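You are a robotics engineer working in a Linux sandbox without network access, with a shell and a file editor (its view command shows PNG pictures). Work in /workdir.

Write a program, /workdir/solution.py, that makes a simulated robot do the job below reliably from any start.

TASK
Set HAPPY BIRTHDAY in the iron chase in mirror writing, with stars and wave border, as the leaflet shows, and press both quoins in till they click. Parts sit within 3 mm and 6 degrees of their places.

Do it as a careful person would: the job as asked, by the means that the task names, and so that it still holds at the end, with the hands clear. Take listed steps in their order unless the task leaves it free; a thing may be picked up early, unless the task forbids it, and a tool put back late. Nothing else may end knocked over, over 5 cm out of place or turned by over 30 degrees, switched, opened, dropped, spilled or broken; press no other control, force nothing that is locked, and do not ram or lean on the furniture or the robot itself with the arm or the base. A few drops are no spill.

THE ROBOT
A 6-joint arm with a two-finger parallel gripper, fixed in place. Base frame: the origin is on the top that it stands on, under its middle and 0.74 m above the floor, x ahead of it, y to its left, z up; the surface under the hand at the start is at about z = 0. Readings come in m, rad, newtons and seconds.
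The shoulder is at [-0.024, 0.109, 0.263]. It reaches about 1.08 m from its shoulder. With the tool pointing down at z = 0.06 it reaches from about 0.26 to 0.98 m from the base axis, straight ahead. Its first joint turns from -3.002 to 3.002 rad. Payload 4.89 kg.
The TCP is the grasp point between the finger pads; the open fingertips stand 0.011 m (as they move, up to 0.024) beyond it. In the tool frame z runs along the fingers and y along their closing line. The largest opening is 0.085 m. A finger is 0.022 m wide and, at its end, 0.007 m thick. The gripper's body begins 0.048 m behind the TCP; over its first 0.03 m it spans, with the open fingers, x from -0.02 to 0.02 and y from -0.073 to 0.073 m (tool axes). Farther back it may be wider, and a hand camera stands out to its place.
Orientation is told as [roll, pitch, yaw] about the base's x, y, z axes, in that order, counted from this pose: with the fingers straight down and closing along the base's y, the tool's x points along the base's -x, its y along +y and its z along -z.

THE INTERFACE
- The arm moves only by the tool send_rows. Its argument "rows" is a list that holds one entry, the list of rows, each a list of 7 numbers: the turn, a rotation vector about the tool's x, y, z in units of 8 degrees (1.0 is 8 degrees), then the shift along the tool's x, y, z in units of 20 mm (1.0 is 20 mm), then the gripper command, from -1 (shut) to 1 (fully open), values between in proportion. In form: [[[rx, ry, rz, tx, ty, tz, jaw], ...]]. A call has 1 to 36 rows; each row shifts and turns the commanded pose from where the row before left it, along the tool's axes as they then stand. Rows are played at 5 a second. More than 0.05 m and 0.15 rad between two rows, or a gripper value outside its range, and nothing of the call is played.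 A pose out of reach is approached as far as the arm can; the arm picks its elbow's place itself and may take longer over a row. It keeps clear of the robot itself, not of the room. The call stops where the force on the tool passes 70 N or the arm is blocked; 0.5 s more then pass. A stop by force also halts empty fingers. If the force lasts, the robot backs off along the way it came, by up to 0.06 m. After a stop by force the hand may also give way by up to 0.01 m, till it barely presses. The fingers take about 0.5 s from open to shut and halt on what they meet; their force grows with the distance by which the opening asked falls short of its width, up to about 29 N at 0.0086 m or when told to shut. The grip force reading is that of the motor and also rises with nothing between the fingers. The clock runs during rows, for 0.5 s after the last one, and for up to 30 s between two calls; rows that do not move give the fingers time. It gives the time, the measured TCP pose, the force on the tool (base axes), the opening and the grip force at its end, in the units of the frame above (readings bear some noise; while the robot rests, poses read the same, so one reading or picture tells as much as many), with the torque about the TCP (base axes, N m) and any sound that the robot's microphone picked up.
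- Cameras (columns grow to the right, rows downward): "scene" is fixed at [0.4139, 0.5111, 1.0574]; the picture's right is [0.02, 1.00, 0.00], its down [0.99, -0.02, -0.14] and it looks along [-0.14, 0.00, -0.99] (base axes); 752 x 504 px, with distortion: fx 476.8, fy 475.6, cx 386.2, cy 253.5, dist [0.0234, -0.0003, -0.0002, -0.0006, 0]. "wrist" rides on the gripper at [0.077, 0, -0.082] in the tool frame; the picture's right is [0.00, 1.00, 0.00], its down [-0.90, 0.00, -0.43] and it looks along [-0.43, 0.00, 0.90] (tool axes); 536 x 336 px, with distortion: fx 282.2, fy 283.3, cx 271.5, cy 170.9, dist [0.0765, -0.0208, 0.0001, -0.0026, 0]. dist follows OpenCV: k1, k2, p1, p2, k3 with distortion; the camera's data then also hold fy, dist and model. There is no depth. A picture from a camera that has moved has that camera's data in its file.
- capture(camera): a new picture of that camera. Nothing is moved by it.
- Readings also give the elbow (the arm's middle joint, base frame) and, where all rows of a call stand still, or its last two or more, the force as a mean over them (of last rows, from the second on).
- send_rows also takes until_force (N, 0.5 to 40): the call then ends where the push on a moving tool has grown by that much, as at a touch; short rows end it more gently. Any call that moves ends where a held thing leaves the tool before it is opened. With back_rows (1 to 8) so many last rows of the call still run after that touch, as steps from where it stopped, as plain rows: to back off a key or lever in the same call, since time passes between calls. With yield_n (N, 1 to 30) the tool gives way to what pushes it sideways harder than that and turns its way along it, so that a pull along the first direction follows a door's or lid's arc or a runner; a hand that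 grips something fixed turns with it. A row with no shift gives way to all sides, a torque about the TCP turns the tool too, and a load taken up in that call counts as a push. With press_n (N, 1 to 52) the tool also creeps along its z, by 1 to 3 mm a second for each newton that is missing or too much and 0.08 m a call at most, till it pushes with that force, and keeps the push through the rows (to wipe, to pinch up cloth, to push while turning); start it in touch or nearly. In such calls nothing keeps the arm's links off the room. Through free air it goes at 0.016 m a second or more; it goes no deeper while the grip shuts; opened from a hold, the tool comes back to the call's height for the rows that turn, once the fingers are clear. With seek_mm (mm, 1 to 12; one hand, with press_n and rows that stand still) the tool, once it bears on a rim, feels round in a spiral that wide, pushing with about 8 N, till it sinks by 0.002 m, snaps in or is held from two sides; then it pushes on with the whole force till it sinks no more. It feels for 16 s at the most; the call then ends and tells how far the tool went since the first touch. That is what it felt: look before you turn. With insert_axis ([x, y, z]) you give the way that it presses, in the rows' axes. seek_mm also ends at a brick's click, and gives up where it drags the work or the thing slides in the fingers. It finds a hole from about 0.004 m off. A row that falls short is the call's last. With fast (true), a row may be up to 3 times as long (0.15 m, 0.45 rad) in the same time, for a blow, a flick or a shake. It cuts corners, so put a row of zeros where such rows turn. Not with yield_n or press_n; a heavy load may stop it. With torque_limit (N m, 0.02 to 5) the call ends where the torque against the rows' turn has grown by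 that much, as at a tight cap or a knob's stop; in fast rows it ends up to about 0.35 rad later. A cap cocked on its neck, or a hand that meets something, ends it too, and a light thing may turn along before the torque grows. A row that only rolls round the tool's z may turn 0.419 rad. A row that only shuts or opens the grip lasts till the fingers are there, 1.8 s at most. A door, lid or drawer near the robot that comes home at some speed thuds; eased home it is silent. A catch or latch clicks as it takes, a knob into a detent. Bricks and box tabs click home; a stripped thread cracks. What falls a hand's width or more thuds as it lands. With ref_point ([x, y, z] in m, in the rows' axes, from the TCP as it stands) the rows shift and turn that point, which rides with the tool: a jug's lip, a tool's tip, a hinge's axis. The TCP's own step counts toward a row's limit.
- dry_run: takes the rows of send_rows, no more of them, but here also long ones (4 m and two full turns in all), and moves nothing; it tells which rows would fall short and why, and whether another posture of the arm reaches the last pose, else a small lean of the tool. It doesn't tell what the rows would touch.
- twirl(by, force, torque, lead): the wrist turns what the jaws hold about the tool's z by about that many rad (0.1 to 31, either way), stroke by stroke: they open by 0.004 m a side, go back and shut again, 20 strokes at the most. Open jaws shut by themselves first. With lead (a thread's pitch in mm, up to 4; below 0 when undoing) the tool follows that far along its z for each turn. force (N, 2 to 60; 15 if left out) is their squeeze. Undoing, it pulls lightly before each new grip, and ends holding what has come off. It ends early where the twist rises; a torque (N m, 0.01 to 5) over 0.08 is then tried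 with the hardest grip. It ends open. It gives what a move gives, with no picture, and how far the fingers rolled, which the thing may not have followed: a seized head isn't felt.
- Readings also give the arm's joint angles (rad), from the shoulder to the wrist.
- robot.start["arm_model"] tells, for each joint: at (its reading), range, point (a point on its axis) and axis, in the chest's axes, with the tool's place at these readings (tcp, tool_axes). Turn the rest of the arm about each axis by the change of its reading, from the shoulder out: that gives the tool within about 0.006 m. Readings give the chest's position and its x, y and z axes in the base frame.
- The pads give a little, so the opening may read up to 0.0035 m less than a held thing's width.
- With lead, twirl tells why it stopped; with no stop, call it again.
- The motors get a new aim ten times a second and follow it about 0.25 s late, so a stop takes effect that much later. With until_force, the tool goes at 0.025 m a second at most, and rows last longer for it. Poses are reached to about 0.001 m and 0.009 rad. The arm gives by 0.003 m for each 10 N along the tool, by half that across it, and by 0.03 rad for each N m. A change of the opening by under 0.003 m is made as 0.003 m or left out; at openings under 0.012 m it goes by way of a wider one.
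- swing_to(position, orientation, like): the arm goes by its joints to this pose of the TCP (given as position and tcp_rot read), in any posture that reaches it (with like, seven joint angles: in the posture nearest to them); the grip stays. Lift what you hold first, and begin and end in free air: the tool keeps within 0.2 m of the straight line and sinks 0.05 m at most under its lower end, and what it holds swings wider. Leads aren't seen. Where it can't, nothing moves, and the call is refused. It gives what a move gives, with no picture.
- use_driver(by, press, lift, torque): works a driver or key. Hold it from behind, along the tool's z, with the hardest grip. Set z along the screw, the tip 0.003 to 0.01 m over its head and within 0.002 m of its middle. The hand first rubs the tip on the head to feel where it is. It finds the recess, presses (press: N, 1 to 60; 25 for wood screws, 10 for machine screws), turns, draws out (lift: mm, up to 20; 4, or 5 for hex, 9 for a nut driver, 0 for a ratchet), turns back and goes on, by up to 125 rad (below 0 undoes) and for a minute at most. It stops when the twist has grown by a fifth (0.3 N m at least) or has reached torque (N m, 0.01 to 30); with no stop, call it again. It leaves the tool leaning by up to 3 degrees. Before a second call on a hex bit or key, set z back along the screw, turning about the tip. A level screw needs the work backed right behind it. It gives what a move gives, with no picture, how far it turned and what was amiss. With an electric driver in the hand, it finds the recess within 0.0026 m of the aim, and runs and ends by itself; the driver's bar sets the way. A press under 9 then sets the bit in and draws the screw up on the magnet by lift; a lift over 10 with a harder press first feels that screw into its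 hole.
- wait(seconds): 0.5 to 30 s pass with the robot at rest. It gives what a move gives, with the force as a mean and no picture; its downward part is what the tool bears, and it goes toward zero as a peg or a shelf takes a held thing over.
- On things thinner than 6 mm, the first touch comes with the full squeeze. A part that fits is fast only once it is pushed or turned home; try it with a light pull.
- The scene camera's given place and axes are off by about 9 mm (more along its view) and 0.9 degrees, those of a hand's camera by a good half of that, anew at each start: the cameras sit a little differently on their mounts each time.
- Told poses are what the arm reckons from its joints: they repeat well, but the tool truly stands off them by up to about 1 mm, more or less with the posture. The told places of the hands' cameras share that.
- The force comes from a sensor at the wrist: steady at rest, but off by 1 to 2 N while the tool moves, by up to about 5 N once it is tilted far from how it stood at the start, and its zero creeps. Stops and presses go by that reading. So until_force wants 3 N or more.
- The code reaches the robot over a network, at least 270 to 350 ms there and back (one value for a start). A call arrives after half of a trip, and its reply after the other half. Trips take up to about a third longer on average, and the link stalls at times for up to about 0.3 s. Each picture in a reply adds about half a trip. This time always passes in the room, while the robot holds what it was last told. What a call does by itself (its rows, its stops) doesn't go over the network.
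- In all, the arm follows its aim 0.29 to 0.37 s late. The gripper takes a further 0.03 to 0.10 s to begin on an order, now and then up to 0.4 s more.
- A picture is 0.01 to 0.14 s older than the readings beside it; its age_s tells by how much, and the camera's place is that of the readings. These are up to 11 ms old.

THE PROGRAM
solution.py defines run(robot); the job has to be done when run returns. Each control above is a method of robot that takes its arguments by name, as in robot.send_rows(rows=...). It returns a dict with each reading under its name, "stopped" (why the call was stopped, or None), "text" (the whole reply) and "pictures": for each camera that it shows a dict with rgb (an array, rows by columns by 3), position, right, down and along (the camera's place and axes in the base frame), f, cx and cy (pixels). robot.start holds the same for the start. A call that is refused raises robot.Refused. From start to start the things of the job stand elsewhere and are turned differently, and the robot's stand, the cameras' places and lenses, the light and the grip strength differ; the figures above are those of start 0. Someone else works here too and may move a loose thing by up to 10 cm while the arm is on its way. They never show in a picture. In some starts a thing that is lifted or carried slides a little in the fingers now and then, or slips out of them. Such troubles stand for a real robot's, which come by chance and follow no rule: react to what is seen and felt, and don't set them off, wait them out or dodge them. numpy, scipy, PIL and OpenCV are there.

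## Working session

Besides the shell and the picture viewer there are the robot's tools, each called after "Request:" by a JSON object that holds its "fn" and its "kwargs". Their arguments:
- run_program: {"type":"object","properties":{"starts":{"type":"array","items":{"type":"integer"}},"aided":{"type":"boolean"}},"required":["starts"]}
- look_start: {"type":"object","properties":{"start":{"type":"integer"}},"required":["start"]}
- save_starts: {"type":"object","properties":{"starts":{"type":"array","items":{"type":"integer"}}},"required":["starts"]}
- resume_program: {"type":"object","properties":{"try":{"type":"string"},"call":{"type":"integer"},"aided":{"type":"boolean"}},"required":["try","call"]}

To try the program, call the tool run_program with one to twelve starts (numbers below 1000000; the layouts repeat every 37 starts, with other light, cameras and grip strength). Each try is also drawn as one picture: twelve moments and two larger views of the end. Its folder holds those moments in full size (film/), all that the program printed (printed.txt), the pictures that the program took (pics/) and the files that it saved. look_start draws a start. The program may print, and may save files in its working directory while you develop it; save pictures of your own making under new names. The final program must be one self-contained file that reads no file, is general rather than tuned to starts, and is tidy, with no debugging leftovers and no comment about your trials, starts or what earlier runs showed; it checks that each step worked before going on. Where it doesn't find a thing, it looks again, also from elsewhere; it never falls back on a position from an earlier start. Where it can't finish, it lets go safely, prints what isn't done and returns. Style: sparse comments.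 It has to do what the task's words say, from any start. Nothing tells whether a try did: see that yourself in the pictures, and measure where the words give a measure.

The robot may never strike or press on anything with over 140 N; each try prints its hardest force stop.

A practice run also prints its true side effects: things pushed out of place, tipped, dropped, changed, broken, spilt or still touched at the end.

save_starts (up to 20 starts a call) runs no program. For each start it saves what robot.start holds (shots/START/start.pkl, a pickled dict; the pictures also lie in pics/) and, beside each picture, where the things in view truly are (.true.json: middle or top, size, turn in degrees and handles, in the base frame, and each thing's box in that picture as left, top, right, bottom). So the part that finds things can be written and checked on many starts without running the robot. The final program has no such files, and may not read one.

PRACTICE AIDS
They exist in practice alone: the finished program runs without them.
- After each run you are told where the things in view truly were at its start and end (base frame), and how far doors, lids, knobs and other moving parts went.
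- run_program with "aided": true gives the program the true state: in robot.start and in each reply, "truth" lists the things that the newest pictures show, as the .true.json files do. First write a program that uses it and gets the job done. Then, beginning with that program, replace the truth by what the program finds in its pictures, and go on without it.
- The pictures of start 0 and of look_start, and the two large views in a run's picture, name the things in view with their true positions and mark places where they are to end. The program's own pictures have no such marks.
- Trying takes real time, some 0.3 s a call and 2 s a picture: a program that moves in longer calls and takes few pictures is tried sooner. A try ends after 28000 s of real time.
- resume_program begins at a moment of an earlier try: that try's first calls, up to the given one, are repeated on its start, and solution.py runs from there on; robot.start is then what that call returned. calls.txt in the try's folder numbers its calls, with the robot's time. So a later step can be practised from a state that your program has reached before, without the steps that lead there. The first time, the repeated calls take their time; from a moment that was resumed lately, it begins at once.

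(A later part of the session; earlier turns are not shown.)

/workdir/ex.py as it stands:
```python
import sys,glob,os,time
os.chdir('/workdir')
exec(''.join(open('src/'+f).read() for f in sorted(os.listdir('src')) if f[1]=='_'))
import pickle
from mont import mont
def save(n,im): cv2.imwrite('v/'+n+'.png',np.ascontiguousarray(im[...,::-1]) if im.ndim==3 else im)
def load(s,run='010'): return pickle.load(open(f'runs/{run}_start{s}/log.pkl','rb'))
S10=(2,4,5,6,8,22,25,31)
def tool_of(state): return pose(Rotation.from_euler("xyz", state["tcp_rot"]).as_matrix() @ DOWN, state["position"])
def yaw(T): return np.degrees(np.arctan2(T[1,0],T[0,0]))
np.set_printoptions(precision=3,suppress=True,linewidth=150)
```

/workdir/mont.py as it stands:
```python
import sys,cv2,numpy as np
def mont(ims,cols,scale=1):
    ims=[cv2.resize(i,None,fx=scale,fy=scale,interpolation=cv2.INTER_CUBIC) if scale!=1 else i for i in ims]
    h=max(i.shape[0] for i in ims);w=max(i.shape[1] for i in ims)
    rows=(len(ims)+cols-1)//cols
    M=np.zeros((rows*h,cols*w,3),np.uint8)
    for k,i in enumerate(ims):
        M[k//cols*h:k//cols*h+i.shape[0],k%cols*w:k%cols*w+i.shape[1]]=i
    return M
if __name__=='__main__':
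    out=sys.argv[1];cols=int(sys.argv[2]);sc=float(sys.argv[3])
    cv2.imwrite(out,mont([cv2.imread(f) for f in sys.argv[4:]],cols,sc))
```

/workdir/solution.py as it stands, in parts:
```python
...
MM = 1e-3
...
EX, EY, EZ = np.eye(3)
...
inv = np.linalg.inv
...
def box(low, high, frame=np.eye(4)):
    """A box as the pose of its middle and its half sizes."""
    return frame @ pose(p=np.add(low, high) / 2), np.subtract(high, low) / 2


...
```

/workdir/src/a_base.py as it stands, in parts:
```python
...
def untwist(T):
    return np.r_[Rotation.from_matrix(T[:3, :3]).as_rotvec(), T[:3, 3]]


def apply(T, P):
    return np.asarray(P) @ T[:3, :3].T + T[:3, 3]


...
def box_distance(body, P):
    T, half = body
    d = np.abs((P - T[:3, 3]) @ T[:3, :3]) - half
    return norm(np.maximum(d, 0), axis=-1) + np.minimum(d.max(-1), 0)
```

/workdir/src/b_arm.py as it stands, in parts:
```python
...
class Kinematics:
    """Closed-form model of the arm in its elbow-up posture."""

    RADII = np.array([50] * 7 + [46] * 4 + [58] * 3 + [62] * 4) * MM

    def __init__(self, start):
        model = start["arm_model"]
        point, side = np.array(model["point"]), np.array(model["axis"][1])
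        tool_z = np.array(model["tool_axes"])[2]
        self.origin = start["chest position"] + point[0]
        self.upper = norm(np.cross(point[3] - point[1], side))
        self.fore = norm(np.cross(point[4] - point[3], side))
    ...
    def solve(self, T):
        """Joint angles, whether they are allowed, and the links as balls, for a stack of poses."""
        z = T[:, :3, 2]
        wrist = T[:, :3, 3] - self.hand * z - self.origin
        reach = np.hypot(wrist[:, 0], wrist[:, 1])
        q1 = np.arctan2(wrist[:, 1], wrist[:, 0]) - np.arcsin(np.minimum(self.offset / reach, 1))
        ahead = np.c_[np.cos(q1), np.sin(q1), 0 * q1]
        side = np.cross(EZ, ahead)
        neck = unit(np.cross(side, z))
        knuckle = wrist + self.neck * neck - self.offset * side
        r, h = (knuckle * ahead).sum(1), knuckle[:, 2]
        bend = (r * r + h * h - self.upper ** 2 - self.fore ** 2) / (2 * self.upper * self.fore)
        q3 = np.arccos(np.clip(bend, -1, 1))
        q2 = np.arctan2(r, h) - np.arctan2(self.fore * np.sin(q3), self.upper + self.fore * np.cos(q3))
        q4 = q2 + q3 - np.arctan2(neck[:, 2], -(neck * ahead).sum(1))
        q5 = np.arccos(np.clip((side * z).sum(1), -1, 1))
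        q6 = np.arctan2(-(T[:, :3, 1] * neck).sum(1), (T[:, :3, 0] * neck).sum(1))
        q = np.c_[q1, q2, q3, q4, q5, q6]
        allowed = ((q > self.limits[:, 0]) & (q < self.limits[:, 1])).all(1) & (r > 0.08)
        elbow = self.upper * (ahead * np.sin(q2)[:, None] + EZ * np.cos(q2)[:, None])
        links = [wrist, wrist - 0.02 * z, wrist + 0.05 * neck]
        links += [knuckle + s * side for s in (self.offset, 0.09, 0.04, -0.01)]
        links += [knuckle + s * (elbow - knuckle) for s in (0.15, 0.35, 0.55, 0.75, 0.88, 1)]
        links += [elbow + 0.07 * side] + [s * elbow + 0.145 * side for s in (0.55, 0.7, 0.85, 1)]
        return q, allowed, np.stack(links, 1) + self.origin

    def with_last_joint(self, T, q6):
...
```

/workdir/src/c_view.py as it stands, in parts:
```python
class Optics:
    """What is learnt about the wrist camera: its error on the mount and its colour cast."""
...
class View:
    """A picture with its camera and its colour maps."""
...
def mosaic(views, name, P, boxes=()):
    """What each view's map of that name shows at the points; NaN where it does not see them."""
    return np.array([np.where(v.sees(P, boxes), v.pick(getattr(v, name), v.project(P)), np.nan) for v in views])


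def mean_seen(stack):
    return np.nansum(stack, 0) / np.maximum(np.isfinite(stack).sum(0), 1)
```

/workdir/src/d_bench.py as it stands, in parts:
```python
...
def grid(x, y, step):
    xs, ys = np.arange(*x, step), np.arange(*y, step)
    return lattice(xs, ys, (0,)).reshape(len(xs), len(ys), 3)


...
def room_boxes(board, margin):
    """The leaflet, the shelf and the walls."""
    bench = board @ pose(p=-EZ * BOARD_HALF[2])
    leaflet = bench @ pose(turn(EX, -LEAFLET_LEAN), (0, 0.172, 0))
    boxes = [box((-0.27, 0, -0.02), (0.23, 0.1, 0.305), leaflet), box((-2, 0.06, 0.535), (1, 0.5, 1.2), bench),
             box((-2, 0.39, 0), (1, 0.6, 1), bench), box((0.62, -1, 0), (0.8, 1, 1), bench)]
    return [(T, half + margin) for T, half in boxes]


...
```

```bash
cd /workdir; cat runs/010_start6/printed.txt runs/010_start8/printed.txt runs/010_start5/printed.txt; grep -n -i "block" runs/010_start6/calls.txt runs/010_start8/calls.txt | cut -c1-300; head -5 runs/010_start6/calls.txt | cut -c1-300; cat > /tmp/a.py <<'E'
exec(open('/workdir/ex.py').read())
cal=pickle.load(open('cal10.pkl','rb'))
for s in (6,8,5,22):
    st,B0,log=load(s);B=cal[s][3];K=Kinematics(st)
    print(s,'board err',untwist(inv(B)@B0)*1e3,'base in board',apply(inv(B),K.origin))
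    for t,a,p,_ in log:
        q,ok,L=K.solve(tool_of(a)[None]);P=apply(inv(B),L[0])+EZ*.0045
        g=box_distance(box((-2,.072,.544),(1,.5,1.2)),P)-K.RADII
        if g.min()<.04:print('  ',t,round(g.min()*1e3),g.argmin(),P[g.argmin()],q[0])
E
python3 /tmp/a.py
```

```text
trouble stopped in row 4: the arm was blocked; the commanded pose is now the measured one survey
trouble stopped in row 6: the arm was blocked (upper arm on something outside); the commanded pose is now the measured one survey
trouble stopped in row 13: the arm was blocked; the commanded pose is now the measured one top letter b block@0.378,-0.713
54 pictures 2 quoins
trouble stopped in row 10: the arm was blocked; the commanded pose is now the measured one top letter p block@0.468,-0.556
trouble stopped in row 9: the arm was blocked (upper arm on something outside); the commanded pose is now the measured one side letter p block@0.468,-0.556
51 pictures 1 quoins
trouble no free path survey
51 pictures 1 quoins
1 3.7 s send_rows
2 4.1 s capture
3 6.5 s send_rows
4 6.9 s capture
5 9.2 s send_rows
6 board err [ -0.      0.      0.616 -26.521  11.58    4.5  ] base in board [-0.56  -0.251  0.259]
   survey 18 17 [-0.455 -0.008  0.626] [-0.987  0.549  1.757  2.398  2.003 -1.79 ]
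   quoin0 90 24 17 [-0.398 -0.014  0.608] [-1.129  0.623  1.809  2.426  1.96   1.74 ]
   quoin1 0 16 17 [-0.546 -0.006  0.639] [-0.689  0.484  2.06   2.523  2.132 -2.903]
   quoin1 90 27 17 [-0.518 -0.017  0.644] [-0.838  0.458  2.28   2.97   1.923  0.477]
   quoin1 270 27 17 [-0.424 -0.017  0.622] [-1.095  0.568  1.779  1.937  1.498 -2.469]
   top letter h block@0.367,-0.428 17 17 [-0.47  -0.007  0.629] [-0.945  0.532  2.105  2.711  2.007 -1.747]
   top star block@0.44,-0.256 37 17 [-0.462 -0.027  0.64 ] [-1.051  0.481  1.996  2.085  1.355  0.478]
8 board err [-0.    -0.002 -0.39  16.23   5.181  4.5  ] base in board [-0.56  -0.251  0.259]
   survey 22 17 [-0.436 -0.012  0.623] [-1.05   0.561  1.79   2.584  1.956 -2.144]
   survey 30 17 [-0.327 -0.02   0.57 ] [-1.25   0.764  1.468  2.659  1.708 -2.849]
   quoin0 90 26 17 [-0.337 -0.016  0.574] [-1.223  0.749  1.701  2.821  1.732  0.802]
   top letter b block@0.406,-0.771 33 17 [-0.263  0.02   0.465] [-1.201  1.075  0.899  1.995  1.846 -2.01 ]
   top star block@0.353,-0.781 37 17 [-0.255 -0.008  0.486] [-1.281  1.018  1.018  2.097  1.798 -1.806]
   top star block@0.45,-0.325 34 17 [-0.527 -0.024  0.649] [-0.828  0.43   2.224  2.784  1.768 -2.15 ]
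   top letter h block@0.45,-0.475 25 17 [-0.436 -0.015  0.625] [-1.061  0.552  2.041  2.838  1.643 -2.628]
   pre letter h block@0.45,-0.475 27 17 [-0.418 -0.017  0.62 ] [-1.105  0.576  1.816  2.392  1.566 -1.014]
5 board err [  0.     -0.002  14.512  38.722 -23.945   4.5  ] base in board [-0.521 -0.258  0.258]
22 board err [ -0.     -0.002  -0.159  -0.888 -12.819   4.5  ] base in board [-0.559 -0.251  0.258]
   pre letter b block@0.423,-0.751 38 17 [-0.253 -0.009  0.486] [-1.283  1.019  0.952  1.973  1.568  1.335]
```

```bash
cd /workdir; python3 - <<'E'
s=open('src/b_arm.py').read()
s=s.replace("[62] * 4) * MM","[62] * 4 + [68]) * MM")
s=s.replace("""for s in (0.55, 0.7, 0.85, 1)]
""","""for s in (0.55, 0.7, 0.85, 1)]
        links += [elbow + 0.17 * side]
""")
open('src/b_arm.py','w').write(s)
E
python3 /tmp/a.py | head -24; python3 -c "
import cv2,sys
sys.path.insert(0,'.')
from mont import mont
import glob
f=sorted(glob.glob('runs/010_start6/film/*'));print(f)
cv2.imwrite('v/q.png',mont([cv2.imread(x) for x in f[1:5]],2,.8))"
```

```text
6 board err [ -0.      0.      0.616 -26.521  11.58    4.5  ] base in board [-0.56  -0.251  0.259]
   survey 21 18 [-0.333 -0.017  0.584] [-1.322  0.714  1.471  2.32   1.998 -1.878]
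   survey 38 18 [-0.452 -0.034  0.651] [-1.24   0.42   1.982  2.493  2.007 -1.781]
   survey 25 18 [-0.569 -0.021  0.659] [-0.793  0.375  1.971  2.221  1.994 -1.29 ]
   survey -9 18 [-0.469  0.013  0.626] [-0.987  0.549  1.757  2.398  2.003 -1.79 ]
   quoin0 0 23 18 [-0.317 -0.019  0.574] [-1.341  0.752  1.433  1.783  1.537  2.87 ]
   quoin0 90 -5 18 [-0.409  0.009  0.608] [-1.129  0.623  1.809  2.426  1.96   1.74 ]
   quoin1 top 18 18 [-0.505 -0.014  0.651] [-1.003  0.423  2.312  2.969  1.658 -2.57 ]
   quoin1 0 -6 18 [-0.566  0.01   0.639] [-0.689  0.484  2.06   2.523  2.132 -2.903]
   quoin1 90 3 18 [-0.535  0.001  0.644] [-0.838  0.458  2.28   2.97   1.923  0.477]
   quoin1 270 -1 18 [-0.435  0.005  0.622] [-1.095  0.568  1.779  1.937  1.498 -2.469]
   top letter h block@0.367,-0.428 -9 18 [-0.485  0.013  0.629] [-0.945  0.532  2.105  2.711  2.007 -1.747]
   pre letter h block@0.367,-0.428 33 18 [-0.455 -0.029  0.649] [-1.207  0.43   2.079  2.51   1.568 -1.837]
   top letter p block@0.285,-0.41 17 18 [-0.478 -0.013  0.645] [-1.075  0.453  2.318  2.911  1.992 -1.892]
   top letter y block@0.414,-0.201 27 18 [-0.508 -0.023  0.657] [-1.04   0.388  2.159  2.156  1.353  0.488]
   top star block@0.44,-0.256 10 18 [-0.474 -0.006  0.64 ] [-1.051  0.481  1.996  2.085  1.355  0.478]
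   pre star block@0.44,-0.256 39 18 [-0.565 -0.035  0.667] [-0.888  0.318  2.272  2.592  1.576 -1.062]
   pre letter b block@0.378,-0.713 10 18 [-0.281 -0.005  0.53 ] [-1.324  0.892  1.205  2.093  1.571 -2.53 ]
   top letter h block@0.234,-0.716 24 18 [-0.3   -0.02   0.561] [-1.357  0.794  1.614  2.657  1.939 -2.188]
8 board err [-0.    -0.002 -0.39  16.23   5.181  4.5  ] base in board [-0.56  -0.251  0.259]
   survey 30 18 [-0.315 -0.026  0.578] [-1.366  0.737  1.472  2.474  1.941 -2.201]
   survey 25 18 [-0.557 -0.021  0.659] [-0.843  0.373  2.034  2.434  2.017 -1.634]
   survey -5 18 [-0.448  0.009  0.623] [-1.05   0.561  1.79   2.584  1.956 -2.144]
   survey 1 18 [-0.334  0.003  0.57 ] [-1.25   0.764  1.468  2.659  1.708 -2.849]
['runs/010_start6/film/00_0s.png', 'runs/010_start6/film/01_12s.png', 'runs/010_start6/film/02_28s.png', 'runs/010_start6/film/03_39s.png', 'runs/010_start6/film/04_53s.png', 'runs/010_start6/film/05_72s.png', 'runs/010_start6/film/06_91s.png', 'runs/010_start6/film/07_112s.png', 'runs/010_start6/film/08_126s.png', 'runs/010_start6/film/09_143s.png', 'runs/010_start6/film/10_171s.png', 'runs/010_start6/film/11_187s.png']
```

View /workdir/v/q.png

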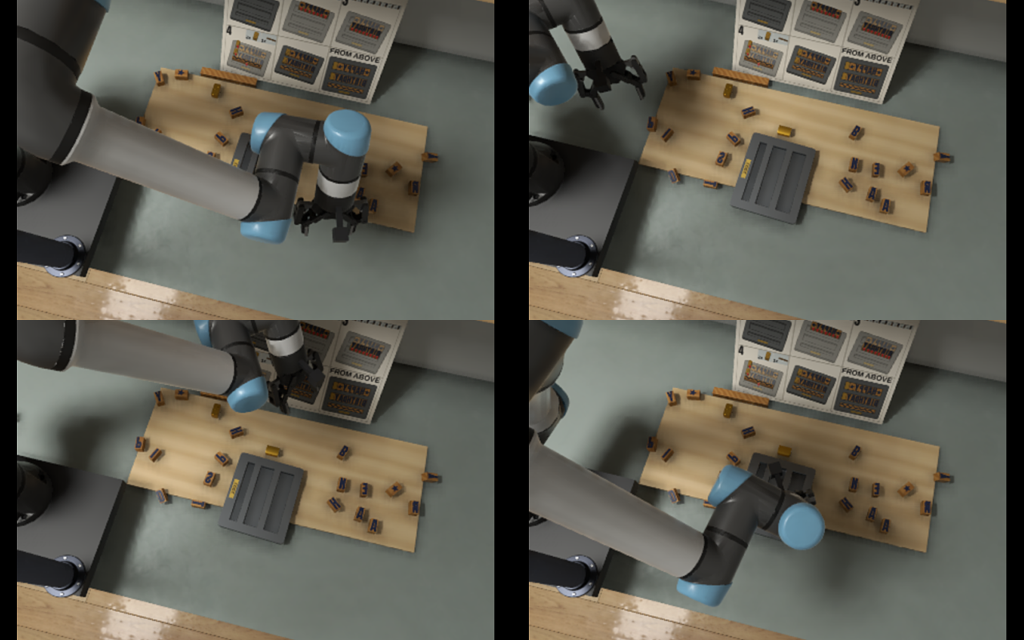

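```bash
cd /workdir; sed -i 's/box((-2, 0.06, 0.535), (1, 0.5, 1.2), bench)/box((-2, 0.072, 0.54), (1, 0.5, 1.2), bench)/' src/d_bench.py
cat > /tmp/a.py <<'E'
exec(open('/workdir/ex.py').read())
cal=pickle.load(open('cal10.pkl','rb'))
ims=[]
for s in (6,22,31):
    st,B0,log=load(s);o=Optics();o.error,o.bench,o.board,B,C=cal[s]
    V=[View(p,o,(tool_of(a),a['opening'])) for t,a,p,_ in log if t in('survey','cal')]
    G=grid((-.48,.48),(-.40,.21),.002)
    on=(np.abs(G[...,0])<.37)&(np.abs(G[...,1])<.145)
    P=apply(B,G+EZ*(.008+.009*on[...,None]))
    W=mosaic(V,'warmth',P)
    wood=mean_seen(np.clip((W-1.3)/.5,0,1));ink=mean_seen(np.clip((np.where(on,.6,-.3)-W)/.4,0,1))
    n=np.isfinite(W).sum(0)
    im=np.dstack([wood,ink,np.minimum(n,4)/12])
    ims.append((im.transpose(1,0,2)[::-1]*255).astype(np.uint8))
save('q',mont(ims,2,1.5))
E
python3 /tmp/a.py
```

```text
(no output)
```

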